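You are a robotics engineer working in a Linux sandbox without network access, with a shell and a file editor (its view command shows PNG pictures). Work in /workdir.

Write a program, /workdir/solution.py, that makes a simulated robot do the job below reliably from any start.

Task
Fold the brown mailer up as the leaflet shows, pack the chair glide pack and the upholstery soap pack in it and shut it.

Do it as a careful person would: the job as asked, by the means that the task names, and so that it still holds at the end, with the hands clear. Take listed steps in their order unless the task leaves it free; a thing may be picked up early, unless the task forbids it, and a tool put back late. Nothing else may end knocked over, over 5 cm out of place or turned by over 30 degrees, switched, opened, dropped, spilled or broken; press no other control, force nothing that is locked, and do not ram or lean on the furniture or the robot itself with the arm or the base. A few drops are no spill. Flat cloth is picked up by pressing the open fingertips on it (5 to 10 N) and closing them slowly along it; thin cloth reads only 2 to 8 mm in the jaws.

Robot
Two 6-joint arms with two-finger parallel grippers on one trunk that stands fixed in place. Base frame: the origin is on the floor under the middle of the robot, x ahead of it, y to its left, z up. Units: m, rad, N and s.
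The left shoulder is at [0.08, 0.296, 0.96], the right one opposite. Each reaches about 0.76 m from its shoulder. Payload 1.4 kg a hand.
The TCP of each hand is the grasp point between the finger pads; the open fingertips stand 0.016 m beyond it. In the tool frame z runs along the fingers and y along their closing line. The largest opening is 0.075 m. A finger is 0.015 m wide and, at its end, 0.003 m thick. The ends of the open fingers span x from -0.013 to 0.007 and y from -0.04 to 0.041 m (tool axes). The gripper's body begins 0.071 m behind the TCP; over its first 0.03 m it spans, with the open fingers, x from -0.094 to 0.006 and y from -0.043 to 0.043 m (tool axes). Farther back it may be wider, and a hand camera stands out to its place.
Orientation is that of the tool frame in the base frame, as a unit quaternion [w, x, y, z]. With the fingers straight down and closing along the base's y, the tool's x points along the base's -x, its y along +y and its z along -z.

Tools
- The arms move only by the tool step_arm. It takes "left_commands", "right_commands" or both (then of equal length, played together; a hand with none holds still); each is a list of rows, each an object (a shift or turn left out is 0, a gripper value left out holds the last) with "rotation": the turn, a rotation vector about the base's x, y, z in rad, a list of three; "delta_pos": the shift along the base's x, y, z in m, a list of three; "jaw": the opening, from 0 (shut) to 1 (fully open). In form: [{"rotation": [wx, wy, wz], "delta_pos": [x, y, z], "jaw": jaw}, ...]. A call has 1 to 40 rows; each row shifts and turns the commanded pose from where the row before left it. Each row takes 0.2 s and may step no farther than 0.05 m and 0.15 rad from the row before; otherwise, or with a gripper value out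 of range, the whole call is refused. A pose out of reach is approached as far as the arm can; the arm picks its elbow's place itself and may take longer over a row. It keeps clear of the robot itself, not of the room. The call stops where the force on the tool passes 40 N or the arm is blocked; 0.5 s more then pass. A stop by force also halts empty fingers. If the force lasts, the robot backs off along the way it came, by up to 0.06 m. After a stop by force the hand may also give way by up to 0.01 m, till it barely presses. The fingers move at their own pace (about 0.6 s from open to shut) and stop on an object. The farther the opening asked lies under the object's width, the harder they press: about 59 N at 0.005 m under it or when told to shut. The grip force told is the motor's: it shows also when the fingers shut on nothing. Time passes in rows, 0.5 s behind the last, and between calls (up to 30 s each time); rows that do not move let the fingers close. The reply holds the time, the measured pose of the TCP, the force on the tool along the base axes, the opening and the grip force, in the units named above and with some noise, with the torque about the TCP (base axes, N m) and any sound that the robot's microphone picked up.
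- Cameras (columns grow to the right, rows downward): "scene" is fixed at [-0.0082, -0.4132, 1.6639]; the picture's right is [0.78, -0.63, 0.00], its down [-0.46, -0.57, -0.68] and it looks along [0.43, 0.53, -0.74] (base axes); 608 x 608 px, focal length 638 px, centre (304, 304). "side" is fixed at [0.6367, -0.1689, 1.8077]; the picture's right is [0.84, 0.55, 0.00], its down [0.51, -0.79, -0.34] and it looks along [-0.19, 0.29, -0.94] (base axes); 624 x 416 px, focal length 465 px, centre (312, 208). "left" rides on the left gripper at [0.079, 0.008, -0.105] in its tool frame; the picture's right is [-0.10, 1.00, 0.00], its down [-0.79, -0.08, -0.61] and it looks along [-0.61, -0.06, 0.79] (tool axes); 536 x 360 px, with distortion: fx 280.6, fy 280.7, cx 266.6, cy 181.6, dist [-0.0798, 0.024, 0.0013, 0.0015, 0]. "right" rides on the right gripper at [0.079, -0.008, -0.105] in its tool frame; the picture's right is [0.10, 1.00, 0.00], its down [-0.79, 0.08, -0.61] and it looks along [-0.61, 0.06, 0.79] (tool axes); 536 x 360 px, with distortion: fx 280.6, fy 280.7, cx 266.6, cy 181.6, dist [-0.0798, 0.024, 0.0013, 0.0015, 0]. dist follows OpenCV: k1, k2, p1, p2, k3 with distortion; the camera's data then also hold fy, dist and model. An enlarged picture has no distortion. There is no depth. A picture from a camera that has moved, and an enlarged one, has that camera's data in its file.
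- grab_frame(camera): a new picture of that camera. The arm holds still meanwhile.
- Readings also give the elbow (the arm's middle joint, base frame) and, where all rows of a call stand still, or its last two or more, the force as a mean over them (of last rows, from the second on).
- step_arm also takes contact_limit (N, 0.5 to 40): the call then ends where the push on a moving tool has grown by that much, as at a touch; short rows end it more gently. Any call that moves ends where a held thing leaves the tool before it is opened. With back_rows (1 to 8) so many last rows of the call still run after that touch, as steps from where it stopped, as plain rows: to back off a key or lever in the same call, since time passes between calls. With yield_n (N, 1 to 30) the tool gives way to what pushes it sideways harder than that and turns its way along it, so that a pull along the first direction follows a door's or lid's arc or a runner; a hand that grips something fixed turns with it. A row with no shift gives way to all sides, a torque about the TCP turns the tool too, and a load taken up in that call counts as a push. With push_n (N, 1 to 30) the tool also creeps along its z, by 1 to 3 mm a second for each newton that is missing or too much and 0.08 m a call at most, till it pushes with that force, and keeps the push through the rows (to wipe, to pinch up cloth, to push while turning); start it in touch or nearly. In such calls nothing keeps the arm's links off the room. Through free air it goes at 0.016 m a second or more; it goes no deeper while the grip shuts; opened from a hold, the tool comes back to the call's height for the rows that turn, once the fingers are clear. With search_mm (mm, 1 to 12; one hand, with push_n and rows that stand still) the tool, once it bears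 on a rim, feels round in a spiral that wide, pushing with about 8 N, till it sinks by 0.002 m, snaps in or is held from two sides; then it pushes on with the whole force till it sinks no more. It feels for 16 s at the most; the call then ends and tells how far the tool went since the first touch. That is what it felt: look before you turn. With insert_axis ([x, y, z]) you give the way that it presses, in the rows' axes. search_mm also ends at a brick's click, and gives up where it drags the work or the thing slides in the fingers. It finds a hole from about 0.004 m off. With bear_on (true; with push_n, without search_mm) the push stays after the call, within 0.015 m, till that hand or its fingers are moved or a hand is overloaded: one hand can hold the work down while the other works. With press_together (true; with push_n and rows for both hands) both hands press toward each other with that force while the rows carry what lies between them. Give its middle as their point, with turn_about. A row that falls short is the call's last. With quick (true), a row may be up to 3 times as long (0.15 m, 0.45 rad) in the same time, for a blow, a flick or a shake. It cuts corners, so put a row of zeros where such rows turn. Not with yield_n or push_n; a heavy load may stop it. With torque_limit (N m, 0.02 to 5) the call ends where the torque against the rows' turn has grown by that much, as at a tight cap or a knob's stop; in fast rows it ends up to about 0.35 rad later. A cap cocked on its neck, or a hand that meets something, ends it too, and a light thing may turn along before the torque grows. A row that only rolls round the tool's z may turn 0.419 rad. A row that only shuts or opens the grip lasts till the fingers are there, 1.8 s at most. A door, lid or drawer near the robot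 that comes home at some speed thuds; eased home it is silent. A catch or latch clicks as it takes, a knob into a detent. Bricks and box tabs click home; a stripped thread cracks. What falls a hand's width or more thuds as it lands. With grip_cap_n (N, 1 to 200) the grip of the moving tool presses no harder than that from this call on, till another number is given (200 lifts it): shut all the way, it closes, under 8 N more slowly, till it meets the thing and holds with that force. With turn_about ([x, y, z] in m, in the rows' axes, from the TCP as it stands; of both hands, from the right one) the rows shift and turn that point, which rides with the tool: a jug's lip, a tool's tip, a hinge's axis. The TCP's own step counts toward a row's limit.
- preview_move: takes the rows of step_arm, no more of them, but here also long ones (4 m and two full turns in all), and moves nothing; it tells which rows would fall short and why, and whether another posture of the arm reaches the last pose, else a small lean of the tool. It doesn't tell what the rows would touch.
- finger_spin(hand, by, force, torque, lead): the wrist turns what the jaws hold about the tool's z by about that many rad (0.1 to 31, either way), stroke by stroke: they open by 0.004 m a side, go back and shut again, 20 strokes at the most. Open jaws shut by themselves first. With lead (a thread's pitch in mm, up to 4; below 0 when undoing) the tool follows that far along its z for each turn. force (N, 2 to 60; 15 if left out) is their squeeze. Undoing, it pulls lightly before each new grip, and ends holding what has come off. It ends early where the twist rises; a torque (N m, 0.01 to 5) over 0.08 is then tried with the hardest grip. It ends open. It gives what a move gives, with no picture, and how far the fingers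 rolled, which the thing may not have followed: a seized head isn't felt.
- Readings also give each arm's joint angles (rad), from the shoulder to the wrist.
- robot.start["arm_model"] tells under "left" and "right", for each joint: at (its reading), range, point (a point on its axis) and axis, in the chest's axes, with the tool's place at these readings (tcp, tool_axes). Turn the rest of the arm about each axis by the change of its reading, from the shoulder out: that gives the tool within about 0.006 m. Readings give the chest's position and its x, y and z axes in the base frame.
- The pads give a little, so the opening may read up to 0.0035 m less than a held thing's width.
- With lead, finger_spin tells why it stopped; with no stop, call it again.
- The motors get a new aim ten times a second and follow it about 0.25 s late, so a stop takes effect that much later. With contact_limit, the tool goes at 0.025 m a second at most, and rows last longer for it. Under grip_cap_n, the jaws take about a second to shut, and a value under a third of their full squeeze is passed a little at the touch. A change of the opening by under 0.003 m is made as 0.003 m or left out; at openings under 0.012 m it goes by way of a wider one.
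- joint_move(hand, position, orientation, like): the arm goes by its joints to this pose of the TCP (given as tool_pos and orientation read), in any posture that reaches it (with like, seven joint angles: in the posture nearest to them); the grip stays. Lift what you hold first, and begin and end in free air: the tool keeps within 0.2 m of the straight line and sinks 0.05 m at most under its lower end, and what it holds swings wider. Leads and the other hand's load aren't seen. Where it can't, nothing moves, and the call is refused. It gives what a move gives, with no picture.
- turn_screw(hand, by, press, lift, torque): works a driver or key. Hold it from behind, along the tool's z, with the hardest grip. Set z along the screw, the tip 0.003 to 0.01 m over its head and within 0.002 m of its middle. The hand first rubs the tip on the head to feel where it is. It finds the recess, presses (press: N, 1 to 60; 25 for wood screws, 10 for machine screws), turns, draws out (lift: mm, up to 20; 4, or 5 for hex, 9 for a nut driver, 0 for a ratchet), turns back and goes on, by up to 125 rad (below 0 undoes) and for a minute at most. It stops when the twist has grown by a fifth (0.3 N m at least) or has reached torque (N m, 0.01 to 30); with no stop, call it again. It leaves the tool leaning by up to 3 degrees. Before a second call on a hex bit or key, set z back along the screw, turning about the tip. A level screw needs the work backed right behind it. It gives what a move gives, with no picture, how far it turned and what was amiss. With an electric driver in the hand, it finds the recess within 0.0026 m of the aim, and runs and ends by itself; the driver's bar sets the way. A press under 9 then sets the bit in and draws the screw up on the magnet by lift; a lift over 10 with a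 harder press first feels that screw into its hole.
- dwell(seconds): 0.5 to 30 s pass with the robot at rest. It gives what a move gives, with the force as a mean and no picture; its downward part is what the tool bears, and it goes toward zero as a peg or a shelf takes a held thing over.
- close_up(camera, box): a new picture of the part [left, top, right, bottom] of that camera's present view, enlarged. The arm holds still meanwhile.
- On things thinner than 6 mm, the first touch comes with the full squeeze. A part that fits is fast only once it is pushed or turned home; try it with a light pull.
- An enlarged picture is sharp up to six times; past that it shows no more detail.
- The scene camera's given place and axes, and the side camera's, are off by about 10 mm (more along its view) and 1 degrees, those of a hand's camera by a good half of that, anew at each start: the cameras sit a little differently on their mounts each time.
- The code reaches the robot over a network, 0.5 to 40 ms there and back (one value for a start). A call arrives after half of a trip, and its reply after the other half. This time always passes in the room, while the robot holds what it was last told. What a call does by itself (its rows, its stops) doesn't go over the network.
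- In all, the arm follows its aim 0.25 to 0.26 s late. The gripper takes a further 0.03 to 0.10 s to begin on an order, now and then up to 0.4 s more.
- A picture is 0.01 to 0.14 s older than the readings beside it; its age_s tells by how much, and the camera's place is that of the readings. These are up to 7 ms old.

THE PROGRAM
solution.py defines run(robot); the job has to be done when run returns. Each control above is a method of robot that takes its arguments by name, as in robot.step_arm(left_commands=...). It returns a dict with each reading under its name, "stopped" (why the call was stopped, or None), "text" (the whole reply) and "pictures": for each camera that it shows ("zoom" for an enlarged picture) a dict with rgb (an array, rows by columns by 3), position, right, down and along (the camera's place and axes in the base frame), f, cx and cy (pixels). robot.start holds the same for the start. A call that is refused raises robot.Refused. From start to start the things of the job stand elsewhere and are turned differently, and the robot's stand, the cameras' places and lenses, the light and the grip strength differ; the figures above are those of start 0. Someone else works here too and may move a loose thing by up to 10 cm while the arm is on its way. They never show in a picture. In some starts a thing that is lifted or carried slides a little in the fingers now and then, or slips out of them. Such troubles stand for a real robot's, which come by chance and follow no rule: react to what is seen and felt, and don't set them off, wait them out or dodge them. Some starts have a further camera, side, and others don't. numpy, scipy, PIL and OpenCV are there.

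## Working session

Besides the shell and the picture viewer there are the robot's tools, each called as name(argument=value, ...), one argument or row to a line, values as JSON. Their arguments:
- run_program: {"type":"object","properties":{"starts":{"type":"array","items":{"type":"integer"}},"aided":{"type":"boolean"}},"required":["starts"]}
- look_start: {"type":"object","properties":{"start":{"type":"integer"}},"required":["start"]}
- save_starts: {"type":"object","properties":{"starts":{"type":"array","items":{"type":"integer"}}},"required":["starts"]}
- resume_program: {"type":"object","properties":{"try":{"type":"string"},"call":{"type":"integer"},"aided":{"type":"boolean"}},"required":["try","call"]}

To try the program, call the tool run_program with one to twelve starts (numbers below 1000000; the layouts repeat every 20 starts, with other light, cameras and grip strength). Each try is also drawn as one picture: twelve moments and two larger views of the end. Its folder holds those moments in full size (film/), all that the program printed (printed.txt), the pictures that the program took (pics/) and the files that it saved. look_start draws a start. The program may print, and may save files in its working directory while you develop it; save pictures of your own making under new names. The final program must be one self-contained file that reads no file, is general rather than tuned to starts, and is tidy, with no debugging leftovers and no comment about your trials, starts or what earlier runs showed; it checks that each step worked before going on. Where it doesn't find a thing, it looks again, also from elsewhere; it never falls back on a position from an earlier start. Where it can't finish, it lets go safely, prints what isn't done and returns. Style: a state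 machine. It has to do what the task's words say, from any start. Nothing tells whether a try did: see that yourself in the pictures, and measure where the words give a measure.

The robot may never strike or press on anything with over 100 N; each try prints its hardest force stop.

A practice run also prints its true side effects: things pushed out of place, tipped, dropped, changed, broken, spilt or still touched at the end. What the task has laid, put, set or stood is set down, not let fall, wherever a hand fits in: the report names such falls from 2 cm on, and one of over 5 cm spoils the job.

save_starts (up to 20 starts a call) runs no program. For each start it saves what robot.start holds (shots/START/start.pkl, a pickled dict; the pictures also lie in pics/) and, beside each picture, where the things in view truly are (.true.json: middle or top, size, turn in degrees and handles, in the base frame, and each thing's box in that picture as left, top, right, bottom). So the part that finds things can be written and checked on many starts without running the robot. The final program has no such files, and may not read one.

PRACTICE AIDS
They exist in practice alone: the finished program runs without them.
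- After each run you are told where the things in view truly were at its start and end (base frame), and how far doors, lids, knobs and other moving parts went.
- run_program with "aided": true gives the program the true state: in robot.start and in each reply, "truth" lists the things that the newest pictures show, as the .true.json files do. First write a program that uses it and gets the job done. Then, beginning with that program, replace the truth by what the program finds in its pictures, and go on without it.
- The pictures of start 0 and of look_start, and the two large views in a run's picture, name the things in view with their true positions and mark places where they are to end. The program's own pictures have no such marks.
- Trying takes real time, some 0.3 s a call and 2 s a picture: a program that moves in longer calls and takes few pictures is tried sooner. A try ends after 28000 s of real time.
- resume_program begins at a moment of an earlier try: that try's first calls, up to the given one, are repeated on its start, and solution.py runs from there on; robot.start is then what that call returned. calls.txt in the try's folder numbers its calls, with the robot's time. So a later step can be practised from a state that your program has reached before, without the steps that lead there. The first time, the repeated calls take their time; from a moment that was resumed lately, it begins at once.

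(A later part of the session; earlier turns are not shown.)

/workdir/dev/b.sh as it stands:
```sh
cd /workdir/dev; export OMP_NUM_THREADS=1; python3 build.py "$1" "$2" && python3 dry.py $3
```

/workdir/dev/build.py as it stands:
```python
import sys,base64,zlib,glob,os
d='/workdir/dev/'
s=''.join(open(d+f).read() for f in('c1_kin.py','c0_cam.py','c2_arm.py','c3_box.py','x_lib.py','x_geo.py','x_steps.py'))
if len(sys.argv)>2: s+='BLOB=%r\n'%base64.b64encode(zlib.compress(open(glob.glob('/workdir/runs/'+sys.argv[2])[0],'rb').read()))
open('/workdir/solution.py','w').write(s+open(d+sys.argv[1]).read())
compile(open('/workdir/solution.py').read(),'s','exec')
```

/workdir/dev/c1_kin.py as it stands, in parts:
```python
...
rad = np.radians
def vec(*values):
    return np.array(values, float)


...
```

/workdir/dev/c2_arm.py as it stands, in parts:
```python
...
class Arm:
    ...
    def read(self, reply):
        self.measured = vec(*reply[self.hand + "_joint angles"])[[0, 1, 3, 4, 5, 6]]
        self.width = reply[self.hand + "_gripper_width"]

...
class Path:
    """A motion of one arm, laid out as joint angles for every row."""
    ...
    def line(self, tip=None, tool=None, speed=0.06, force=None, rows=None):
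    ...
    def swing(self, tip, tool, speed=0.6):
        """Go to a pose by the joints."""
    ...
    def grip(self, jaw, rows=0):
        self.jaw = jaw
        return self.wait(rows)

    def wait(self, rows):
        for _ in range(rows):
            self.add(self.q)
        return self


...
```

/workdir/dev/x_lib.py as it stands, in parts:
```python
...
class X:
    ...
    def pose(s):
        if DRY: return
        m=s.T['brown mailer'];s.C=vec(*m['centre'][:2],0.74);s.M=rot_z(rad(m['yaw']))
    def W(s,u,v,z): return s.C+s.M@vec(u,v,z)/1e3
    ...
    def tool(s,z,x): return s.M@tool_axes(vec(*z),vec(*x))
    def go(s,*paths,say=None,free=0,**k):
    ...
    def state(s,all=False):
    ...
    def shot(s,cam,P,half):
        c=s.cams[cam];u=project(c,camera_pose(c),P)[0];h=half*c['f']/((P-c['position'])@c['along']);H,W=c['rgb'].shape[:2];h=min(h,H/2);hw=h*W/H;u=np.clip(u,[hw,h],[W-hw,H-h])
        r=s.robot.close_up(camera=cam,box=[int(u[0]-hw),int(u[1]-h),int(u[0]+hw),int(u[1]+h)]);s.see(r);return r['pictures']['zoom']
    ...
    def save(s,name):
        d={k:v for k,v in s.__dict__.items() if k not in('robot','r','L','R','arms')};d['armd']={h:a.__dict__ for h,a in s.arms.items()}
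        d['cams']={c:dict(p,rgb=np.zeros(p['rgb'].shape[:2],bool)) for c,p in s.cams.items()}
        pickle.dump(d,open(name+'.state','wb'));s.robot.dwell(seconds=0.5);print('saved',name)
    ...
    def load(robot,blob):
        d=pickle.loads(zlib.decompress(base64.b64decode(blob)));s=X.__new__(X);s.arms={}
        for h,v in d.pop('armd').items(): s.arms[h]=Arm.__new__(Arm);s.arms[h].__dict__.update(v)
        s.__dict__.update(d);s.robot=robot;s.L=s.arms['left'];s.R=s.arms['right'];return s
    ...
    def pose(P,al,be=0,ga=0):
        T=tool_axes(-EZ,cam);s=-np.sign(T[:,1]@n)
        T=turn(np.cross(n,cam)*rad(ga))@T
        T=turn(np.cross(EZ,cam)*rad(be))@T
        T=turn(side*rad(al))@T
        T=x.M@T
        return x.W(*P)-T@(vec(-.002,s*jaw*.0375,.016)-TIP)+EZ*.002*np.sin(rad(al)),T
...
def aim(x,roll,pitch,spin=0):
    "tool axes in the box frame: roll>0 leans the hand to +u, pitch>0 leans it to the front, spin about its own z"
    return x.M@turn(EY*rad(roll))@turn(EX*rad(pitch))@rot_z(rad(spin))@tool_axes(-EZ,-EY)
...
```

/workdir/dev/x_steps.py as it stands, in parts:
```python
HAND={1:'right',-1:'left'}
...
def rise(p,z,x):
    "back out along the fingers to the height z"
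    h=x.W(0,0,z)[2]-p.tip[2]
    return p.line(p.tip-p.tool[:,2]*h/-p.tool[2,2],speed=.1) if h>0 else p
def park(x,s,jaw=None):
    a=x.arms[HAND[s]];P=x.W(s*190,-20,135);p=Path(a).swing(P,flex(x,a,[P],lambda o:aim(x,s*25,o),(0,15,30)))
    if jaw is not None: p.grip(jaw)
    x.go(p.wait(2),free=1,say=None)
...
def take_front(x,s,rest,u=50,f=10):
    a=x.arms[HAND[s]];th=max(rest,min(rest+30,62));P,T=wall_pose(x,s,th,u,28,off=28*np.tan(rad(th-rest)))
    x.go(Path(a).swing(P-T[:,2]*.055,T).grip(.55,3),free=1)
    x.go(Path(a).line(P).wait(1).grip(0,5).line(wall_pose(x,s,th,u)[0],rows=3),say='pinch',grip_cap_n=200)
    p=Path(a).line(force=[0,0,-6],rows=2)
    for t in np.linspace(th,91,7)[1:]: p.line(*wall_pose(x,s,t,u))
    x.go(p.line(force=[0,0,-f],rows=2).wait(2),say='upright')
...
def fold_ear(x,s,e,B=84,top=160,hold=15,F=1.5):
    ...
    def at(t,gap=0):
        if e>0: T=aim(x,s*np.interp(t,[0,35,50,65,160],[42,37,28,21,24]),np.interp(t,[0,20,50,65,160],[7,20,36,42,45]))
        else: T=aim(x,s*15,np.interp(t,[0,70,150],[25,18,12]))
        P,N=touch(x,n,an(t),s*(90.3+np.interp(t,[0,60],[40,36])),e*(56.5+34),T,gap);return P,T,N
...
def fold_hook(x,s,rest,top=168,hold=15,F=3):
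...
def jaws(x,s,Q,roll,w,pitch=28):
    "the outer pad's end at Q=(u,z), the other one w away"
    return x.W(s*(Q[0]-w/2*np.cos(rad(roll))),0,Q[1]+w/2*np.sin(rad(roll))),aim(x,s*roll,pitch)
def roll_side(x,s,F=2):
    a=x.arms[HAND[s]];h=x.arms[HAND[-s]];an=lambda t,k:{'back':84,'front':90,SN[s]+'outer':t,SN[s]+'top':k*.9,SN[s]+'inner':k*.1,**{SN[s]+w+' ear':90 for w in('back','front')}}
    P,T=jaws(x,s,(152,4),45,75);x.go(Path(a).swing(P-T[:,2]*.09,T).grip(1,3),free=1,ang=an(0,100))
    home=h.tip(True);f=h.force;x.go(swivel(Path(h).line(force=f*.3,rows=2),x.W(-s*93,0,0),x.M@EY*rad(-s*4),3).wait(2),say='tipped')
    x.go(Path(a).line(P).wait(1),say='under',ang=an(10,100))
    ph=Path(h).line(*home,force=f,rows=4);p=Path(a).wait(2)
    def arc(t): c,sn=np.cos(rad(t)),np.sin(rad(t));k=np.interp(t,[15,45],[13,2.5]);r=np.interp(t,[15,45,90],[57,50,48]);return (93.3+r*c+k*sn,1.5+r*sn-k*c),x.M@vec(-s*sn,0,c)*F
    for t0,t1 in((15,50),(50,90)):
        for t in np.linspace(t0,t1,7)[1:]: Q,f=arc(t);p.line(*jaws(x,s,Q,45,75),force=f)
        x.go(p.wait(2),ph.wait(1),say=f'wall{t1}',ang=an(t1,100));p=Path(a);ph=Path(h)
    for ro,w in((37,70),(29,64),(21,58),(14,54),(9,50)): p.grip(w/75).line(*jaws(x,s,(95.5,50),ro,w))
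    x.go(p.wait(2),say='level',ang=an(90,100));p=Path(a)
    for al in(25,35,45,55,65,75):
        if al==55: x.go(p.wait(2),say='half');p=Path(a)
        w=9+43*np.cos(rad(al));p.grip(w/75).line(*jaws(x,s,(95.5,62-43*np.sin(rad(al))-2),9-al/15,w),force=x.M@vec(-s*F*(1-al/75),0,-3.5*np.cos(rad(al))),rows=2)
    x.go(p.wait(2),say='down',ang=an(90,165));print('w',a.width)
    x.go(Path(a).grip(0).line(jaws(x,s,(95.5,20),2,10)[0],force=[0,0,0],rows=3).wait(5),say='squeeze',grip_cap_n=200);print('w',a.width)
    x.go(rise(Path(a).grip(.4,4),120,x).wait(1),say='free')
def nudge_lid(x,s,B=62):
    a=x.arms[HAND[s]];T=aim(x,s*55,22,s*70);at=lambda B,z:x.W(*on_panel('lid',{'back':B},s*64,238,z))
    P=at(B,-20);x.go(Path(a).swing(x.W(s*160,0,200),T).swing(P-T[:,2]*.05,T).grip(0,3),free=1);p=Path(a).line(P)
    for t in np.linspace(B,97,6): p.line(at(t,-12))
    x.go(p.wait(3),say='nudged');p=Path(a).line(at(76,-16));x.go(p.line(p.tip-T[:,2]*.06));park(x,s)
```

resume_program(
  try="053_start9",
  call=218,
  aided=true,
)

```text
start 9: the program ran to its end; ended at 629 s after 15 calls; force stops 0; side effects: mailer front is still touched; mailer left dust is still touched; picture: runs/054_start9/film.png
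truly, at the start (base frame, m): brown mailer middle [0.471, 0.198, 0.742], turned -90.0 degrees; chair glide pack middle [0.703, -0.254, 0.749], turned -159.0 degrees; brown mailer inside top [0.475, 0.198, 0.743], turned -90.0 degrees; upholstery soap pack middle [0.686, -0.116, 0.749], turned -6.0 degrees; green cloth middle [0.403, 0.527, 0.763], its own corners [[0.314, 0.554, 0.742], [0.399, 0.488, 0.741], [0.333, 0.481, 0.747], [0.495, 0.652, 0.745]], 22% lying open; brown mailer left front ear middle [0.385, 0.313, 0.742], turned to -0.0 degrees (shut 90.0, open 0.0); brown mailer left inner wall middle [0.472, 0.392, 0.741], turned to 0.0 degrees (shut 90.0, open 0.0); white tray middle [0.435, -0.235, 0.752], turned -90.0 degrees; brown mailer left wall top middle [0.471, 0.357, 0.742], turned to 0.0 degrees (shut 90.0, open 0.0); teal lint roller middle [0.55, 0.455, 0.832], turned -90.0 degrees; brown mailer left outer wall middle [0.471, 0.323, 0.742], turned to -0.0 degrees (shut 90.0, open 0.0); sticky roll middle [0.55, 0.555, 0.79], turned -90.0 degrees; brown mailer front wall middle [0.383, 0.198, 0.742], turned to 0.0 degrees (shut 90.0, open 0.0); brown mailer left back ear middle [0.558, 0.312, 0.742], turned to 0.0 degrees (shut 90.0, open 0.0); clear cover middle [0.635, 0.525, 0.8], turned -90.0 degrees
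truly, at the end (base frame, m): brown mailer middle [0.43, 0.062, 0.741], turned -93.0 degrees; chair glide pack middle [0.703, -0.254, 0.749], turned -159.0 degrees; brown mailer inside top [0.434, 0.062, 0.743], turned -93.0 degrees; upholstery soap pack middle [0.686, -0.116, 0.749], turned -6.0 degrees; brown mailer left outer wall middle [0.435, 0.156, 0.773], turned to 89.6 degrees (shut 90.0, open 0.0); brown mailer left inner wall middle [0.435, 0.149, 0.775], turned to 98.0 degrees (shut 90.0, open 0.0); brown mailer left front ear middle [0.404, 0.154, 0.771], turned to 89.5 degrees (shut 90.0, open 0.0); brown mailer left back ear middle [0.467, 0.15, 0.772], turned to 89.5 degrees (shut 90.0, open 0.0); brown mailer left wall top middle [0.435, 0.152, 0.805], turned to 81.2 degrees (shut 90.0, open 0.0); brown mailer front wall middle [0.374, 0.066, 0.773], turned to 90.4 degrees (shut 90.0, open 0.0); brown mailer right front ear middle [0.368, -0.049, 0.772], turned to 0.9 degrees (shut 90.0, open 0.0); brown mailer right outer wall middle [0.423, -0.062, 0.742], turned to 0.6 degrees (shut 90.0, open 0.0); brown mailer back wall middle [0.487, 0.059, 0.773], turned to 90.0 degrees (shut 90.0, open 0.0); brown mailer left lid wing middle [0.49, 0.164, 0.86], turned to 6.9 degrees (shut 90.0, open 0.0); brown mailer right wall top middle [0.421, -0.096, 0.745], turned to 44.1 degrees (shut 90.0, open 0.0); brown mailer right back ear middle [0.48, -0.056, 0.772], turned to -0.9 degrees (shut 90.0, open 0.0)
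truly, parts that move: brown mailer left front ear turns from 90 (shut) to 0 (open) degrees: -0 at the start, -0 to 89.6 on the way, 89.5 at the end; brown mailer left inner wall turns from 90 (shut) to 0 (open) degrees: 0 at the start, 0 to 110.7 on the way, 98 at the end; brown mailer left wall top turns from 90 (shut) to 0 (open) degrees: 0 at the start, 0 to 81.2 on the way, 81.2 at the end; brown mailer left outer wall turns from 90 (shut) to 0 (open) degrees: -0 at the start, -0 to 90 on the way, 89.6 at the end; brown mailer front wall turns from 90 (shut) to 0 (open) degrees: 0 at the start, 0 to 90.5 on the way, 90.4 at the end; brown mailer left back ear turns from 90 (shut) to 0 (open) degrees: 0 at the start, 0 to 89.6 on the way, 89.5 at the end; brown mailer right front ear turns from 90 (shut) to 0 (open) degrees: 0.9 at the start, 0.9 to 0.9 on the way, 0.9 at the end; brown mailer right outer wall turns from 90 (shut) to 0 (open) degrees: 0.7 at the start, 0.6 to 0.7 on the way, 0.6 at the end
at [89.8, 69.9, 107.7] 0.0299 0.1 (-88,-2,8)
full [90.0, 69.4, 110.7] 0.0084 51.2 (-90,-1,8)
35 [90.0, 69.4, 110.7] 0.0087 31.4 (-91,-1,8)
22 [90.0, 69.5, 110.6] 0.0087 22.0 (-91,-1,8)
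14 [90.0, 69.5, 110.5] 0.009 16.1 (-90,-1,8)
9 [90.0, 69.9, 110.1] 0.009 10.6 (-90,-1,8)
6 [89.8, 75.9, 104.3] 0.0093 6.0 (-90,-1,8)
4 [89.8, 76.6, 103.6] 0.0093 6.0 (-90,-0,8)
2.5 [89.8, 77.2, 103.0] 0.0093 6.4 (-90,-0,8)
1.5 [89.7, 78.2, 102.1] 0.0093 5.2 (-91,-0,8)
1 [89.7, 79.4, 100.9] 0.0093 5.3 (-91,-0,8)
   !! heard: click, click
   ! heard click, click
open [89.6, 81.2, 98.0] 0.0302 0.0 (-90,1,8)
saved left
```

```bash
cd /workdir; cat dev/e20.py dev/e21.py dev/e22.py dev/e19.py; cat dev/x_geo.py; cat dev/lab.py; grep dwell runs/054*/calls.txt | tail -1
```

```text
@guarded
def run(x,L,R):
    take_front(x,1,29);x.shot('side',x.W(0,0,40),.22);print(x.state(1));x.pose();x.save('held')
    fold_ear(x,-1,1);x.shot('side',x.W(0,0,40),.22);fold_ear(x,-1,-1);x.shot('side',x.W(0,0,40),.22);x.save('ears')
    fold_hook(x,-1,58);x.shot('side',x.W(0,0,40),.22);print(x.state(1));x.save('hook')
    roll_side(x,-1);park(x,-1);x.shot('side',x.W(0,0,40),.22);print(x.state(1));x.save('left')
@guarded
def run(x,L,R):
    T=aim(x,-55,22,-70);at=lambda B,z:x.W(*on_panel('lid',{'back':B},-64,238,z-6))
    P=at(64,-14);x.go(Path(L).swing(x.W(-160,0,200),T).swing(P-T[:,2]*.05,T).grip(0,3),free=1,ang={'back':64});x.go(Path(L).line(P),ang={'back':64});x.shot('side',x.W(0,0,40),.3)
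    def sw(a,b,z):
        p=Path(L)
        for t in np.linspace(a,b,8): p.line(at(t,z))
        return p.wait(3)
    x.go(sw(64,80,-6),say='80');x.go(sw(80,62,-10),say='rel')
    x.go(sw(64,98,-6),say='98');x.go(sw(98,62,-10),say='rel')
    x.go(sw(64,102,-6),say='102');x.robot.dwell(seconds=25);x.go(sw(102,62,-10),say='rel')
    p=Path(L);x.go(p.line(p.tip-T[:,2]*.05));park(x,-1);x.shot('side',x.W(0,0,40),.22);print(x.state(1))
@guarded
def run(x,L,R):
    nudge_lid(x,-1);x.shot('side',x.W(0,0,40),.22);x.pose();x.save('ready')
    roll_side(x,-1);park(x,-1);x.shot('side',x.W(0,0,40),.18);print(x.state(1));x.save('left')
@guarded
def run(x,L,R):
    park(x,-1);press(x,1,30,0,12);fold_over(x,-1,(-160,0),(1,0),50,40,125,0,5,10,hold=1);unpress(x,1);park(x,1);look(x);print(x.state(1));x.pose();x.save('hook');grab(x,-1,60,-8,15)
    C0,M0=x.C,x.M;rel=M0.T@(L.tip(True)[0]-C0),M0.T@L.tip(True)[1];x.C,x.M=vec(.43,.06,.74),rot_z(-HALF_PI);H=vec(0,-.0565,0)
    def base(f,psi,al=0):
        m=turn(f*turn_of(x.M@M0.T))@M0;t=rot_x(rad(psi));return C0+f*(x.C-C0)+m@(H-t@H+.0625*vec(0,np.cos(rad(al))-1,np.sin(rad(al)))),m@t
    def lp(p,f,psi,al=0): c,m=base(f,psi,al);p.line(c+m@rel[0],m@rel[1],rows=1)
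    p=Path(L)
    for f in np.linspace(0,1,11)[1:]: lp(p,f,30*f,30*f)
    x.go(p.wait(1),say='moved')
    T=aim(x,15,8,90);P=x.W(20,-85,3)
    x.go(Path(R).swing(P-T[:,2]*.08,T).grip(0,3),free=1);x.go(Path(R).line(P-T[:,2]*.025))
    pl,pr=Path(L),Path(R).line(P,rows=6).line(force=[0,0,-8],rows=3)
    for f in np.linspace(0,1,7)[1:]: lp(pl,1,30+10*f,30-30*f)
    x.go(pl,pr.wait(1),say='pin');TT=55
    p=Path(L)
    for t in np.linspace(40,TT,9)[1:]: lp(p,1,t)
    x.go(p.wait(2),say='tilt');x.shot('side',x.W(0,0,50),.3);x.robot.dwell(seconds=15);T2=54
    p=Path(L)
    for t in np.linspace(TT,T2,6)[1:]: lp(p,1,t,(TT-t)*28)
    pr=Path(R).wait(2).line(force=[0,0,0],rows=2);x.go(p,rise(pr,110,x).wait(1),say='unpin');al=28
    def st(c,m,B,t,v):
        P,T=stick(x,c,m,B,t);A,_=panel_frame('lid',{'back':B});return P+m@A@EY*(v-250)/1e3,T
    P,T=st(*base(1,T2,al),-9,T2,250)
    x.go(Path(R).swing(P-T[:,2]*.1,T),free=1);x.go(Path(R).line(P).wait(1),say='behind')
    pl,pr=Path(L),Path(R)
    for f in np.linspace(0,1,17)[1:]: t=T2*(1-f);lp(pl,1,t,al*max(0,1-2*f));pr.line(*st(*base(1,t,al*max(0,1-2*f)),-9+f*99,t,250-45*f),rows=1)
    x.go(pl.wait(2),pr.wait(2),say='down')
    def sw(a,b):
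        p=Path(R)
        for t in np.linspace(a,b,15)[1:]: p.line(*st(x.C,x.M,t,0,np.interp(t,[90,140],[205,165])),rows=1)
        return p
    x.go(sw(90,157).wait(2),say='over');x.shot('side',x.W(0,0,50),.3);x.robot.dwell(seconds=25)
    p=sw(157,80);x.go(p.line(p.tip-p.tool[:,2]*.09).wait(2),say='off');park(x,1);let_go(x,-1);park(x,-1)
    x.shot('side',x.W(0,0,50),.25);print(x.state(1));x.pose();x.save('back')
    press(x,-1,-62,20,12,roll=35,pitches=(15,),spin=90)
    fold_over(x,1,(50,-56.5),(0,1),50,25,151,90,18,30)
    park(x,1);unpress(x,-1);park(x,-1);x.shot('side',x.W(0,40,50),.25);print(x.state(1));x.pose();x.save('front')
# ---- clearance checks (dev only)
from scipy.spatial import ConvexHull,cKDTree
def _hull_pts(V,step):
    V=np.array(V,float);h=ConvexHull(V);P=[]
    for a,b,c in V[h.simplices]:
        n=int(max(np.linalg.norm(a-b),np.linalg.norm(a-c),np.linalg.norm(b-c))/step)+1
        P+=[a+(b-a)*i/n+(c-a)*j/n for i in range(n+1) for j in range(n+1-i)]
    P=np.array(P);_,k=np.unique((P/(step*.7)).round(),axis=0,return_index=True);return np.vstack([P[k],V])
def _box(x0,x1,y,z0,z1,step=.012): return _hull_pts([(a,b,c) for a in(x0,x1) for b in(-y,y) for c in(z0,z1)],step)
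_G={}
def hand_pts(arm,q,jaw):
    if not _G:
        _G['f']=np.vstack([_hull_pts(F,.005) for F in FING])
        _G['b']=np.vstack([_box(-.094,.006,.043,-.071,-.1),_box(-.085,.0,.06,-.1,-.125),_box(-.078,-.01,.035,-.125,-.2),_box(.06,.1,.024,-.095,-.135),_box(0,.07,.015,-.12,-.14)])
    p,T=arm.pose_at(q);f=np.vstack([(_G['f']+[0,jaw*.0375,0])*[1,s,1] for s in(1,-1)])
    pts=chain(arm.hand,q)[0];links=np.vstack([np.linspace(pts[i],pts[i+1],10) for i in(1,2,3)])
    return p+f@T.T,p+_G['b']@T.T,links,f[:,2]<0.016-.02
def panel_dist(x,P,ang,name):
    A,t=panel_frame(name,ang);Q=(((P-x.C)@x.M)*1e3-t)@A;poly=PANELS[name][3]
    a=poly;d=np.roll(poly,-1,0)-a;w=Q[:,None,:2]-a;s=np.clip((w*d).sum(2)/(d*d).sum(1),0,1);e=np.linalg.norm(w-s[...,None]*d,axis=2).min(1)
    cr=((a[:,1]>Q[:,None,1])!=((a+d)[:,1]>Q[:,None,1]))&(w[...,0]<d[:,0]*w[...,1]/(d[:,1]+1e-12));e[cr.sum(1)%2==1]=0
    return np.hypot(e,np.maximum(np.abs(Q[:,2]-1.5)-1.5,0)).min()
def clearance(x,st,ang=None):
    "st: {hand:(q,jaw)} -> dict of clearances in mm"
    H={h:hand_pts(x.arms[h],*st[h]) for h in st};o={}
    l,r=H['left'],H['right'];A=np.vstack(l[:2]);B=np.vstack(r[:2]);tb=cKDTree(B)
    o['hands']=1e3*min(tb.query(A)[0].min(),cKDTree(r[1]).query(l[1])[0].min()-.02,tb.query(l[2])[0].min()-.04,cKDTree(r[2]).query(A)[0].min()-.04,cKDTree(r[2]).query(l[2])[0].min()-.08)
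    for h,(f,b,k,shaft) in H.items():
        o[h[0]+':table']=1e3*(b[:,2].min()-.74);P=np.vstack([f,b]);o[h[0]+':joint']=300*joint_margin(st[h][0])
        o[h[0]+':plate']=1e3*np.hypot(np.maximum(P[:,0]-.17,0),np.maximum(np.abs(P[:,2]-.87)-.02,0)).min()
        D=getattr(x,'shift',vec(0,0,0));cyl=lambda P:np.hypot(np.maximum(np.linalg.norm((P-D)[:,:2]-[.55,.455],axis=1)-.034,0),np.maximum(P[:,2]-.923,0)).min()
        o[h[0]+':roller']=1e3*min(cyl(P),cyl(k)-.04);Q=P-D
        o[h[0]+':tray']=1e3*np.linalg.norm(np.maximum(np.abs(Q-[.435,-.235,.752])-[.108,.108,.013],0),axis=1).min()+8
        o[h[0]+':leaflet']=1e3*(((Q-[.75,0,.74])@[-.87,0,.5]).min())
        for n in PANELS if ang else():
            o[h[0]+'b:'+n]=panel_dist(x,b,ang,n);o[h[0]+'f:'+n]=panel_dist(x,f[shaft],ang,n)+8
    return o
def check(x,paths,ang=None,lim=14):
    st={h:(a.q,a.jaw) for h,a in x.arms.items()};w={};n=max(len(p.rows) for p in paths)
    for k in list(range(0,n,3))+[n-1]:
        for p in paths:
            if p.rows: st[p.arm.hand]=p.rows[min(k,len(p.rows)-1)][:2]
        for key,v in clearance(x,st,ang).items(): w[key]=min(w.get(key,1e9),v)
    idle=[h[0]+'f:' for h in st if not any(p.arm.hand==h for p in paths)]+['rf:front','lf:front']*0
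    return ' '.join(f'{k}={v:.0f}' for k,v in w.items() if v<lim and k[:3] not in idle)
import sys,os,pickle,numpy as np
exec(compile(open('/workdir/solution.py').read(),'solution.py','exec'))
class Mk: start=None
x=X.load(Mk(),BLOB);DRY=True;x.M=rot_z(-HALF_PI);L,R=x.L,x.R
SITES=[((.43,.06),(0,0)),((.37,.06),(-.15,0)),((.37,.21),(-.15,.15)),((.40,.21),(-.05,.15))]
def site(i): x.C=vec(*SITES[i][0],.74);x.shift=vec(*SITES[i][1],0)
PARK={'left':(vec(0,.1,1.6,1.4,1.57,0),0),'right':(vec(.3,.1,1.6,1.4,1.57,0),0)}
def worst(poses,ang=None,skip=()):
    "poses: list of {hand:(P,T,jaw)}"
    w={}
    for ps in poses:
        st=dict(PARK);an=ps.pop('ang',ang)
        for h,(P,T,j) in ps.items():
            q=x.arms[h].joints_for(P,T)
            if q is None: return -99,'far'
            st[h]=(q,j)
        for k,v in clearance(x,st,an).items():
            if k=='hands' and len(ps)<2 or k!='hands' and not any(k[0]==h[0] for h in ps) or any(z in k for z in skip): continue
            if 'joint' in k: q=st['left' if k[0]=='l' else 'right'][0];k+=str(1+int(np.minimum(q-Q_LOW,Q_HIGH-q).argmin()))
            w[k]=min(w.get(k,1e9),v)
    k=min(w,key=w.get);return round(w[k]),k
233 628.6 s dwell
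```

```bash
cd /workdir; python3 - <<'E'
s=open('dev/x_steps.py').read()
old=s[s.index("    x.go(Path(a).grip(0).line(jaws(x,s,(95.5,20)"):s.index("def nudge_lid")]
new='''    x.go(Path(a).grip(.27).line(jaws(x,s,(99.5,10),2,20)[0],aim(x,s*2,28),force=[0,0,0],rows=4).wait(1),say='low')
    x.go(Path(a).grip(0,6),say='squeeze',grip_cap_n=60);print('w',a.width)
    x.go(Path(a).wait(8),grip_cap_n=5,say='ease');x.go(Path(a).wait(20),grip_cap_n=1,say='eased')
    x.go(Path(a).grip(.35,5),say='open');x.go(rise(Path(a),120,x).wait(1),say='free',grip_cap_n=200)
def press_top(x,s,F=12):
    a=x.arms[HAND[s]];T=aim(x,s*10,15,s*90);P=x.W(s*88,0,67)
    x.go(Path(a).swing(P-T[:,2]*.05,T).grip(0,3),free=1);x.go(Path(a).line(P).line(force=[0,0,-F],rows=3).wait(4),say='top')
    x.go(rise(Path(a).line(force=[0,0,0],rows=2),120,x),say='free')
def free_front(x,s):
    a=x.arms[HAND[s]];p=Path(a).line(force=[0,0,0],rows=2).grip(.4,4);x.go(p.line(p.tip-p.tool[:,2]*.07,speed=.1),say='let go');park(x,s)
'''
open('dev/x_steps.py','w').write(s.replace(old,new))
E
cat > dev/e29.py <<'E'
@guarded
def run(x,L,R):
    x.go(rise(Path(L),120,x),grip_cap_n=200,say='up');press_top(x,-1);park(x,-1);free_front(x,1);x.shot('side',x.W(0,0,40),.22);print(x.state(1));x.pose()
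    take_front(x,-1,90);x.shot('side',x.W(0,0,40),.22);x.pose();x.save('held')
    fold_ear(x,1,1,B=89);x.shot('side',x.W(0,0,40),.22);fold_ear(x,1,-1);x.shot('side',x.W(0,0,40),.22);x.save('ears')
    fold_hook(x,1,50);x.shot('side',x.W(0,0,40),.22);print(x.state(1));x.save('hook')
    roll_side(x,1);press_top(x,1);park(x,1);x.shot('side',x.W(0,0,40),.22);print(x.state(1));x.save('right')
E
dev/b.sh e29.py '054*/left.state'
```

```text
dry ok 170 s
top: hands=3
free: hands=3
ear45: rf:right back ear=13 rb:right wing=13
ear100: rb:right wing=14
ear160: rf:lid=14 rf:right wing=13
off: rf:right back ear=11
None: r:plate=7
at: r:plate=2
ear100: rf:right front ear=8
ear160: rf:right front ear=8
off: rf:right front ear=8
None: r:tray=8
hook110: r:tray=12
under: r:tray=8
wall50: lf:front=8 r:tray=8 rf:right outer=13 rf:right top=13 rf:right inner=11
wall90: lf:front=8
level: rf:right outer=12 rf:right top=13
down: rf:right front ear=12 rf:right back ear=14 rf:right outer=9 rf:right top=11 rf:right inner=14
top: hands=2
free: hands=2
```

```bash
cd /workdir; cat dev/lay.py | head -30; python3 - <<'E'
import json,glob
for i in range(20):
    T={}
    for f in glob.glob(f'shots/{i}/pics/*.true.json'):
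        for t in json.load(open(f))['things']: T[t['name']]=t
    ref={'teal lint roller':(.55,.455),'white tray':(.435,-.235),'sticky roll':(.55,.555)}
    d=[(round(T[k]['centre'][0]-v[0],3),round(T[k]['centre'][1]-v[1],3)) for k,v in ref.items() if k in T]
    dx,dy=d[0] if d else (0,0)
    f=lambda n:(f"({T[n]['centre'][0]-dx:.3f},{T[n]['centre'][1]-dy:.3f},{T[n]['yaw']:.0f})" if n in T else '-')
    print(i,d[:1],'box',f('brown mailer'),'glide',f('chair glide pack'),'soap',f('upholstery soap pack'))
E
```

```text
import json,glob,numpy as np,cv2
exec(open('c1_kin.py').read())
src=open('x_lib.py').read();exec(src[:src.index('def samples')])
def things(n):
    T={}
    for f in glob.glob(f'/workdir/shots/{n}/pics/*.true.json'):
        for t in json.load(open(f))['things']: T[t['name']]=t
    return T
if __name__=='__main__':
  tiles=[]
  for n in range(20):
    T=things(n);S=300;im=np.full((260,360,3),255,'u1')
    px=lambda p:np.c_[(0.72-np.atleast_2d(p)[:,1])*S,(0.86-np.atleast_2d(p)[:,0])*S].astype('i4')
    m=T['brown mailer'];R=rot_z(rad(m['yaw']))[:2,:2]
    cv2.fillPoly(im,[px(OUT@R.T+m['centre'][:2])],(120,170,210))
    for k,t in T.items():
        if 'mailer' in k: continue
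        if 'size' in t:
            R=rot_z(rad(t['yaw']))[:2,:2];b=np.array([(1,1),(1,-1),(-1,-1),(-1,1)])*np.array(t['size'][:2])/2
            cv2.polylines(im,[px(b@R.T+t['centre'][:2])],True,(0,0,255) if 'pack' in k else (0,0,0),1)
        elif 'corners' in t: cv2.polylines(im,[px(np.array(t['corners'])[:,:2])],True,(0,160,0),1)
    for s in(1,-1): cv2.circle(im,tuple(map(int,px([0.06,0.3*s])[0])),int(.5*S),(255,150,150),1)
    cv2.line(im,tuple(map(int,px([0.15,.4])[0])),tuple(map(int,px([0.15,-.4])[0])),(100,100,100),1)
    cv2.putText(im,str(n),(5,20),0,.7,(0,0,0),2);cv2.rectangle(im,(0,0),(359,259),(0,0,0),1);tiles.append(im)
    print(n,m['centre'][:2],m['yaw'],'tray',T.get('white tray',{}).get('centre'),'roller',T.get('teal lint roller',{}).get('centre'))
  cv2.imwrite('/workdir/v/a.png',np.vstack([np.hstack(tiles[i:i+4]) for i in range(0,20,4)]))
0 [] box (0.347,0.242,-117) glide (0.566,-0.201,147) soap (0.547,-0.024,93)
1 [] box (0.411,0.241,-68) glide (0.586,-0.086,142) soap (0.650,-0.194,-49)
2 [] box (0.246,0.178,-94) glide (0.518,-0.243,-131) soap (0.508,-0.078,26)
3 [] box (0.337,0.144,-59) glide (0.479,-0.332,-25) soap (0.568,-0.197,-113)
4 [] box (0.264,0.280,-92) glide (0.519,-0.232,-118) soap (0.480,-0.055,78)
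5 [] box (0.246,0.151,-70) glide (0.492,-0.226,79) soap (0.689,-0.064,-140)
6 [(-0.15, 0.1)] box (0.461,0.158,-100) glide (0.667,-0.169,130) soap (0.654,-0.288,93)
7 [] box (0.466,0.191,-80) glide (0.639,-0.245,55) soap (0.630,-0.114,68)
8 [] box (0.298,0.150,-83) glide (0.540,-0.163,112) soap (0.444,-0.120,74)
9 [(0.0, 0.0)] box (0.471,0.198,-90) glide (0.703,-0.254,-159) soap (0.686,-0.116,-6)
10 [] box (0.357,0.260,-91) glide (0.608,-0.143,125) soap (0.599,-0.032,128)
11 [] box (0.389,0.154,-112) glide (0.614,-0.170,-14) soap (0.597,-0.261,-176)
12 [] box (0.314,0.168,-96) glide (0.506,-0.251,-11) soap (0.527,-0.110,33)
13 [] box (0.300,0.205,-87) glide (0.518,-0.265,146) soap (0.525,-0.076,61)
14 [] box (0.314,0.233,-125) glide (0.588,-0.175,80) soap (0.453,-0.119,110)
15 [] box (0.370,0.292,-54) glide (0.593,-0.093,78) soap (0.514,-0.017,-94)
16 [(-0.15, 0.0)] box (0.448,0.176,-76) glide (0.663,-0.279,-92) soap (0.625,-0.137,-5)
17 [] box (0.331,0.293,-73) glide (0.559,-0.031,-140) soap (0.540,-0.196,-91)
18 [] box (0.347,0.141,-60) glide (0.639,-0.157,-97) soap (0.511,-0.151,91)
19 [] box (0.320,0.158,-70) glide (0.486,-0.120,67) soap (0.612,-0.172,-4)
```

View /workdir/start0/pics/000_scene.png

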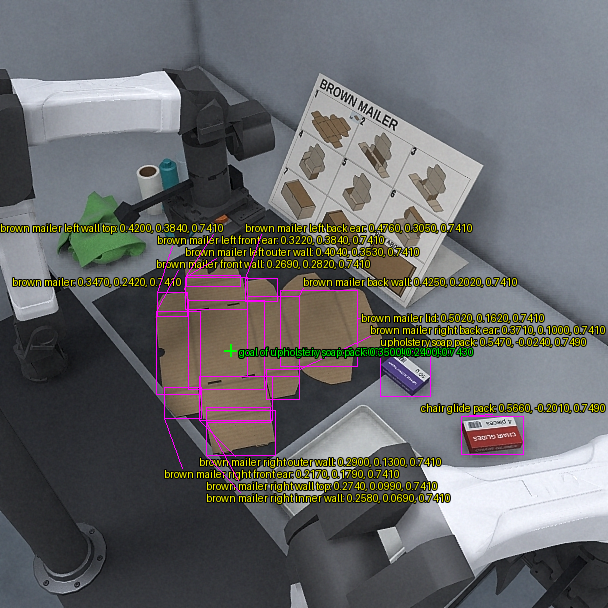

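```bash
cd /workdir; sed -i 's/np.interp(t,\[0,70,150\],\[25,18,12\])/np.interp(t,[0,70,150],[21,18,12])/' dev/x_steps.py
cat > dev/e29.py <<'E'
@guarded
def run(x,L,R):
    x.go(rise(Path(L),120,x),grip_cap_n=200,say='up');park(x,-1);free_front(x,1);press_top(x,-1);park(x,-1);x.shot('side',x.W(0,0,40),.22);print(x.state(1));x.pose()
    take_front(x,-1,90);x.shot('side',x.W(0,0,40),.22);x.pose();x.save('held')
    fold_ear(x,1,1,B=89);x.shot('side',x.W(0,0,40),.22);fold_ear(x,1,-1);x.shot('side',x.W(0,0,40),.22);x.save('ears')
    fold_hook(x,1,50);x.shot('side',x.W(0,0,40),.22);print(x.state(1));x.save('hook')
    roll_side(x,1);park(x,1);free_front(x,-1);press_top(x,1);park(x,1);x.shot('side',x.W(0,0,40),.22);print(x.state(1));x.pose();x.save('right')
E
dev/b.sh e29.py '054*/left.state'
```

```text
dry ok 182 s
ear45: rf:right back ear=13 rb:right wing=13
ear100: rb:right wing=14
ear160: rf:lid=14 rf:right wing=13
off: rf:right back ear=11
at: r:plate=14
ear100: rf:right front ear=8
ear160: rf:right front ear=8
off: rf:right front ear=8
None: r:tray=8
hook110: r:tray=12
under: r:tray=8
wall50: lf:front=8 r:tray=8 rf:right outer=13 rf:right top=13 rf:right inner=11
wall90: lf:front=8
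level: rf:right outer=12 rf:right top=13
down: rf:right front ear=12 rf:right back ear=14 rf:right outer=9 rf:right top=11 rf:right inner=14
```

resume_program(
  try="054_start9",
  call=233,
  aided=true,
)

```text
start 9: the program ran to its end; ended at 816 s after 62 calls; force stops 0; side effects: none; picture: runs/055_start9/film.png
truly, at the start (base frame, m): brown mailer middle [0.471, 0.198, 0.742], turned -90.0 degrees; chair glide pack middle [0.703, -0.254, 0.749], turned -159.0 degrees; brown mailer inside top [0.475, 0.198, 0.743], turned -90.0 degrees; upholstery soap pack middle [0.686, -0.116, 0.749], turned -6.0 degrees; green cloth middle [0.403, 0.527, 0.763], its own corners [[0.314, 0.554, 0.742], [0.399, 0.488, 0.741], [0.333, 0.481, 0.747], [0.495, 0.652, 0.745]], 22% lying open; brown mailer left front ear middle [0.385, 0.313, 0.742], turned to -0.0 degrees (shut 90.0, open 0.0); brown mailer left inner wall middle [0.472, 0.392, 0.741], turned to 0.0 degrees (shut 90.0, open 0.0); white tray middle [0.435, -0.235, 0.752], turned -90.0 degrees; brown mailer left wall top middle [0.471, 0.357, 0.742], turned to 0.0 degrees (shut 90.0, open 0.0); teal lint roller middle [0.55, 0.455, 0.832], turned -90.0 degrees; brown mailer left outer wall middle [0.471, 0.323, 0.742], turned to -0.0 degrees (shut 90.0, open 0.0); sticky roll middle [0.55, 0.555, 0.79], turned -90.0 degrees; brown mailer front wall middle [0.383, 0.198, 0.742], turned to 0.0 degrees (shut 90.0, open 0.0); brown mailer left back ear middle [0.558, 0.312, 0.742], turned to 0.0 degrees (shut 90.0, open 0.0); clear cover middle [0.635, 0.525, 0.8], turned -90.0 degrees
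truly, at the end (base frame, m): brown mailer middle [0.431, 0.064, 0.741], turned -93.0 degrees; chair glide pack middle [0.703, -0.254, 0.749], turned -159.0 degrees; brown mailer inside top [0.435, 0.064, 0.743], turned -93.0 degrees; upholstery soap pack middle [0.686, -0.116, 0.749], turned -6.0 degrees; brown mailer right wall top middle [0.425, -0.067, 0.792], turned to 84.1 degrees (shut 90.0, open 0.0); brown mailer left lid wing middle [0.492, 0.166, 0.86], turned to 7.6 degrees (shut 90.0, open 0.0); brown mailer right lid wing middle [0.485, -0.044, 0.86], turned to -0.5 degrees (shut 90.0, open 0.0); brown mailer right inner wall middle [0.426, -0.035, 0.802], turned to 32.6 degrees (shut 90.0, open 0.0); brown mailer left wall top middle [0.435, 0.154, 0.805], turned to 82.1 degrees (shut 90.0, open 0.0); brown mailer right outer wall middle [0.425, -0.05, 0.766], turned to 49.6 degrees (shut 90.0, open 0.0); brown mailer left outer wall middle [0.435, 0.158, 0.773], turned to 89.6 degrees (shut 90.0, open 0.0); brown mailer left inner wall middle [0.435, 0.15, 0.774], turned to 97.1 degrees (shut 90.0, open 0.0); brown mailer right front ear middle [0.395, -0.024, 0.771], turned to 89.5 degrees (shut 90.0, open 0.0); brown mailer left back ear middle [0.467, 0.153, 0.772], turned to 89.5 degrees (shut 90.0, open 0.0); brown mailer right back ear middle [0.458, -0.027, 0.772], turned to 90.0 degrees (shut 90.0, open 0.0); white tray middle [0.435, -0.235, 0.752], turned -90.0 degrees
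truly, parts that move: brown mailer left front ear turns from 90 (shut) to 0 (open) degrees: -0 at the start, -0 to -0 on the way, -0 at the end; brown mailer left inner wall turns from 90 (shut) to 0 (open) degrees: 0 at the start, 0 to 110.7 on the way, 97.1 at the end; brown mailer left wall top turns from 90 (shut) to 0 (open) degrees: 0 at the start, 0 to 82.1 on the way, 82.1 at the end; brown mailer left outer wall turns from 90 (shut) to 0 (open) degrees: -0 at the start, -0 to 90 on the way, 89.6 at the end; brown mailer front wall turns from 90 (shut) to 0 (open) degrees: 0 at the start, 0 to 91.2 on the way, 90.6 at the end; brown mailer left back ear turns from 90 (shut) to 0 (open) degrees: 0 at the start, 0 to 89.6 on the way, 89.5 at the end; brown mailer right front ear turns from 90 (shut) to 0 (open) degrees: 0.9 at the start, 0.9 to 163.7 on the way, 89.5 at the end; brown mailer right outer wall turns from 90 (shut) to 0 (open) degrees: 0.6 at the start, -0 to 90.6 on the way, 49.6 at the end
up l (-92,-53,120) d(0,6,-0) f(-0,-2,2) B=90 lt=81 li=98 lw=7
let go r (78,-56,93) d(-7,4,3) f(1,-1,0) L=0
top l (-91,-4,65) d(-3,-4,-2) f(1,0,-11) 
free l (-94,-10,120) d(4,5,0) f(-0,-1,0) 
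F=90 B=90 lbe=90 lo=90 lt=82 rt=44 li=98 ri=6 lw=7
pinch l (-51,-56,28) d(-1,0,-1) f(-0,-0,1) 
upright l (-52,-58,27) d(-2,-2,-3) f(-0,-0,-9) 
saved held
at r (128,78,35) d(-1,1,0) f(0,0,0) 
ear45 r (124,33,32) d(-1,-7,-4) f(-1,-0,-0) rbe=47
ear100 r (86,21,36) d(-2,-0,0) f(-0,-1,1) rbe=105
ear160 r (58,42,39) d(-0,3,3) f(-0,0,0) B=89 L=-1 rbe=166
off r (129,-51,111) d(-1,2,1) f(-0,-1,-0) F=91 rbe=101
at r (128,-81,34) d(-1,-3,-1) f(1,-0,1) 
ear45 r (117,-38,37) d(-6,-1,1) f(0,1,1) rfe=47
ear100 r (87,-21,36) d(-2,-1,1) f(-1,0,0) rfe=101
ear160 r (63,-34,35) d(2,-3,-0) f(-1,-1,-0) rfe=163
off r (116,-43,111) d(-3,-0,1) f(0,-0,-0) rfe=98
saved ears
hook110 r (139,3,52) d(-6,3,3) f(-1,-1,-0) ro=8 rt=97 ri=14
hook168 r (112,-0,16) d(2,-0,-1) f(-1,-0,-2) rfe=105 rbe=104 ro=-0 rt=155
off r (168,-24,111) d(-1,3,1) f(0,-1,0) rfe=98 rbe=101 rt=94 ri=7
F=91 B=89 rfe=98 lbe=90 rbe=101 lo=90 lt=82 rt=94 li=97 ri=7
saved hook
tipped l (-54,-57,29) d(-2,-1,-3) f(0,-0,-1) box[0. 0. 6.] y0 t3
under r (124,0,35) d(-2,0,4) f(0,-0,-0) box[-1.  -0.1  7. ] y0 t3
wall50 r (102,2,65) d(1,2,1) f(-2,-0,1) l (-53,-59,26) d(-3,-3,-3) f(-0,-0,-8) ro=48
wall90 r (70,2,78) d(1,2,2) f(-2,-1,0) l (-53,-58,26) d(-3,-2,-3) f(-0,-0,-8) ro=89
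level r (66,4,57) d(-4,4,3) f(-1,-1,0) box[-2.  -0.1  1. ] y0 t0 ro=91 rt=95
half r (72,4,38) d(-4,4,6) f(-1,0,-4) box[-2.   0.9  1. ] y0 t0 rbe=96 rt=100 ri=33
down r (81,6,32) d(-4,6,12) f(-1,2,-5) box[-2.   0.9  1. ] y0 t0 rfe=93 rbe=92 ri=61
w 0.0215
low r (81,5,30) d(-8,5,20) f(-1,4,-8) box[-2.   0.9  1. ] y0 t0
squeeze r (82,5,30) d(-7,5,20) f(-2,4,-8) box[-2.   0.9  1. ] y0 t0 rfe=90 rbe=90 ro=89 rt=98 ri=63
w 0.0203
ease r (82,5,30) d(-7,5,20) f(-2,4,-8) box[-2.   0.9  1. ] y0 t0
eased r (82,5,29) d(-7,5,18) f(-2,4,-8) box[-2.   0.9  1. ] y1 t0
open r (81,6,31) d(-9,6,20) f(-2,4,-8) box[-2.   0.9  1. ] y1 t0 ri=58
free r (92,-57,119) d(-1,1,-1) f(-0,-0,0) box[-2.  -0.1  1. ] y0 t0 ro=51 rt=79 ri=32
let go l (-81,-50,89) d(3,5,-1) f(-1,-1,2) box[-2.  -0.1  1. ] y0 t0
top r (91,-8,62) d(3,-8,-5) f(-0,1,-11) box[-2.  -0.1  1. ] y0 t0 ro=50 rt=84
free r (94,-10,122) d(-3,4,2) f(0,-0,-0) box[-2.   0.9  1. ] y0 t0
box[-2.   0.9  1. ] y0 t0 F=91 B=89 rfe=90 lbe=90 rbe=90 lo=90 ro=50 lt=82 rt=84 li=97 ri=33 lw=8
saved right
```

```bash
cd /workdir; python3 - <<'E'
s=open('dev/x_steps.py').read()
old=s[s.index("    for al in(25,35,45,55,65,75):"):s.index("    x.go(Path(a).wait(8),grip_cap_n=5")]
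new='''    for z,w,ro,f in((50,50,7,3),(42,49,6,5),(34,48,5,6),(26,46,4,7),(17,44,3,8),(8,42,2,8)): p.grip(w/75).line(*jaws(x,s,(95.5,z-w*np.sin(rad(ro))),ro,w),force=x.M@vec(-s*1.5,0,-f),rows=2)
    x.go(p.wait(3),say='down',ang=an(90,150));print('w',a.width)
    x.go(Path(a).line(force=[0,0,-2],rows=2).grip(.36).line(*jaws(x,s,(95.5,8),1,27),rows=3).wait(1),say='low')
    x.go(Path(a).grip(0).line(*jaws(x,s,(95.5,8),1,10),force=[0,0,0],rows=2).wait(6),say='squeeze',grip_cap_n=200);print('w',a.width)
'''
open('dev/x_steps.py','w').write(s.replace(old,new))
E
cat > dev/e30.py <<'E'
@guarded
def run(x,L,R):
    roll_side(x,1);park(x,1);free_front(x,-1);park(x,1);x.shot('side',x.W(0,0,40),.22);print(x.state(1));x.pose();x.save('right')
E
dev/b.sh e30.py '055*/hook.state'; grep dwell runs/055*/calls.txt | tail -7
```

```text
dry ok 44 s
under: r:tray=8
wall50: lf:front=8 r:tray=8 rf:right outer=13 rf:right top=13 rf:right inner=11
wall90: lf:front=8
level: rf:right outer=12 rf:right top=13
down: hands=11 rf:right front ear=12 rf:right back ear=13 rf:right outer=9 rf:right top=11
low: hands=11
247 666.1 s dwell
253 694.4 s dwell
261 724.7 s dwell
264 728.8 s dwell
269 753.2 s dwell
272 757.1 s dwell
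295 815.5 s dwell
```

resume_program(
  try="055_start9",
  call=272,
  aided=true,
)

```text
start 9: the program ran to its end; ended at 803 s after 19 calls; force stops 0; side effects: none; picture: runs/056_start9/film.png
truly, at the start (base frame, m): brown mailer middle [0.471, 0.198, 0.742], turned -90.0 degrees; chair glide pack middle [0.703, -0.254, 0.749], turned -159.0 degrees; brown mailer inside top [0.475, 0.198, 0.743], turned -90.0 degrees; upholstery soap pack middle [0.686, -0.116, 0.749], turned -6.0 degrees; green cloth middle [0.403, 0.527, 0.763], its own corners [[0.314, 0.554, 0.742], [0.399, 0.488, 0.741], [0.333, 0.481, 0.747], [0.495, 0.652, 0.745]], 22% lying open; brown mailer left front ear middle [0.385, 0.313, 0.742], turned to -0.0 degrees (shut 90.0, open 0.0); brown mailer left inner wall middle [0.472, 0.392, 0.741], turned to 0.0 degrees (shut 90.0, open 0.0); white tray middle [0.435, -0.235, 0.752], turned -90.0 degrees; brown mailer left wall top middle [0.471, 0.357, 0.742], turned to 0.0 degrees (shut 90.0, open 0.0); teal lint roller middle [0.55, 0.455, 0.832], turned -90.0 degrees; brown mailer left outer wall middle [0.471, 0.323, 0.742], turned to -0.0 degrees (shut 90.0, open 0.0); sticky roll middle [0.55, 0.555, 0.79], turned -90.0 degrees; brown mailer front wall middle [0.383, 0.198, 0.742], turned to 0.0 degrees (shut 90.0, open 0.0); brown mailer left back ear middle [0.558, 0.312, 0.742], turned to 0.0 degrees (shut 90.0, open 0.0); clear cover middle [0.635, 0.525, 0.8], turned -90.0 degrees
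truly, at the end (base frame, m): brown mailer middle [0.431, 0.065, 0.741], turned -92.0 degrees; chair glide pack middle [0.703, -0.254, 0.749], turned -159.0 degrees; brown mailer inside top [0.435, 0.065, 0.743], turned -92.0 degrees; upholstery soap pack middle [0.686, -0.116, 0.749], turned -6.0 degrees; brown mailer left lid wing middle [0.491, 0.168, 0.86], turned to 7.6 degrees (shut 90.0, open 0.0); brown mailer right lid wing middle [0.486, -0.042, 0.86], turned to -0.5 degrees (shut 90.0, open 0.0); brown mailer left wall top middle [0.435, 0.155, 0.805], turned to 82.2 degrees (shut 90.0, open 0.0); brown mailer right wall top middle [0.427, -0.025, 0.805], turned to 83.6 degrees (shut 90.0, open 0.0); brown mailer left outer wall middle [0.435, 0.159, 0.773], turned to 89.6 degrees (shut 90.0, open 0.0); brown mailer left front ear middle [0.404, 0.156, 0.771], turned to 89.5 degrees (shut 90.0, open 0.0); brown mailer left inner wall middle [0.435, 0.152, 0.774], turned to 97.1 degrees (shut 90.0, open 0.0); brown mailer right outer wall middle [0.427, -0.028, 0.773], turned to 89.6 degrees (shut 90.0, open 0.0); brown mailer left back ear middle [0.466, 0.154, 0.772], turned to 89.5 degrees (shut 90.0, open 0.0); brown mailer right inner wall middle [0.428, -0.021, 0.774], turned to 95.7 degrees (shut 90.0, open 0.0); brown mailer right back ear middle [0.459, -0.026, 0.772], turned to 89.5 degrees (shut 90.0, open 0.0); white tray middle [0.435, -0.235, 0.752], turned -90.0 degrees
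truly, parts that move: brown mailer left front ear turns from 90 (shut) to 0 (open) degrees: -0 at the start, -0 to 89.5 on the way, 89.5 at the end; brown mailer left inner wall turns from 90 (shut) to 0 (open) degrees: 0 at the start, 0 to 98 on the way, 97.1 at the end; brown mailer left wall top turns from 90 (shut) to 0 (open) degrees: 0 at the start, 0 to 82.2 on the way, 82.2 at the end; brown mailer left outer wall turns from 90 (shut) to 0 (open) degrees: -0 at the start, -0 to 89.6 on the way, 89.6 at the end; brown mailer front wall turns from 90 (shut) to 0 (open) degrees: 0 at the start, 0 to 91.2 on the way, 91 at the end; brown mailer left back ear turns from 90 (shut) to 0 (open) degrees: 0 at the start, 0 to 89.5 on the way, 89.5 at the end; brown mailer right front ear turns from 90 (shut) to 0 (open) degrees: 0.9 at the start, 0.9 to 163.7 on the way, 89.5 at the end; brown mailer right outer wall turns from 90 (shut) to 0 (open) degrees: 0.6 at the start, -0 to 90.6 on the way, 89.6 at the end
tipped l (-54,-57,30) d(-2,-1,-3) f(0,-0,-1) box[0. 0. 7.] y0 t3
under r (124,-0,34) d(-2,-0,4) f(0,-0,0) box[-1.  -0.1  7. ] y0 t3
wall50 r (101,2,64) d(0,2,-0) f(-1,-1,3) l (-53,-58,26) d(-3,-2,-3) f(-0,-0,-8) ro=47
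wall90 r (69,2,78) d(-0,2,2) f(-1,-1,1) l (-53,-58,26) d(-3,-3,-3) f(-0,-0,-8) ro=89
level r (67,3,56) d(-4,3,2) f(-1,-1,1) box[-2.   0.9  1. ] y0 t0 ro=91
down r (73,-8,4) d(-2,-8,-3) f(-1,1,-7) box[-2.   0.9  1. ] y0 t0 rfe=95 rbe=94 ri=51
w 0.0412
low r (78,-4,7) d(-4,-4,-1) f(1,1,-2) box[-3.   0.8  1. ] y1 t0 rfe=90 rbe=90 ro=89 ri=64
squeeze r (88,-3,8) d(-3,-3,-0) f(-0,1,-1) box[-3.   0.8  2. ] y1 t0 ri=110
w 0.0087
ease r (87,-3,8) d(-3,-3,-0) f(0,1,-1) box[-3.   0.8  1. ] y1 t0 ri=107
eased r (88,-3,7) d(-2,-3,-1) f(0,1,-0) box[-3.   0.8  1. ] y1 t0 ri=100
   !! heard: click, click
   ! heard click, click
open r (89,-1,8) d(-1,-1,-0) f(0,0,-0) box[-3.   0.8  1. ] y1 t0 ri=96
free r (93,-59,119) d(0,1,-1) f(0,-0,-1) box[-3.   0.8  1. ] y1 t0
let go l (-82,-51,89) d(2,4,-2) f(-1,-1,1) box[-3.   0.8  1. ] y1 t0
box[-3.   0.8  1. ] y1 t0 F=91 B=89 lfe=90 rfe=90 lbe=90 rbe=90 lo=90 ro=90 lt=82 rt=84 li=97 ri=96 lw=8
saved right
```

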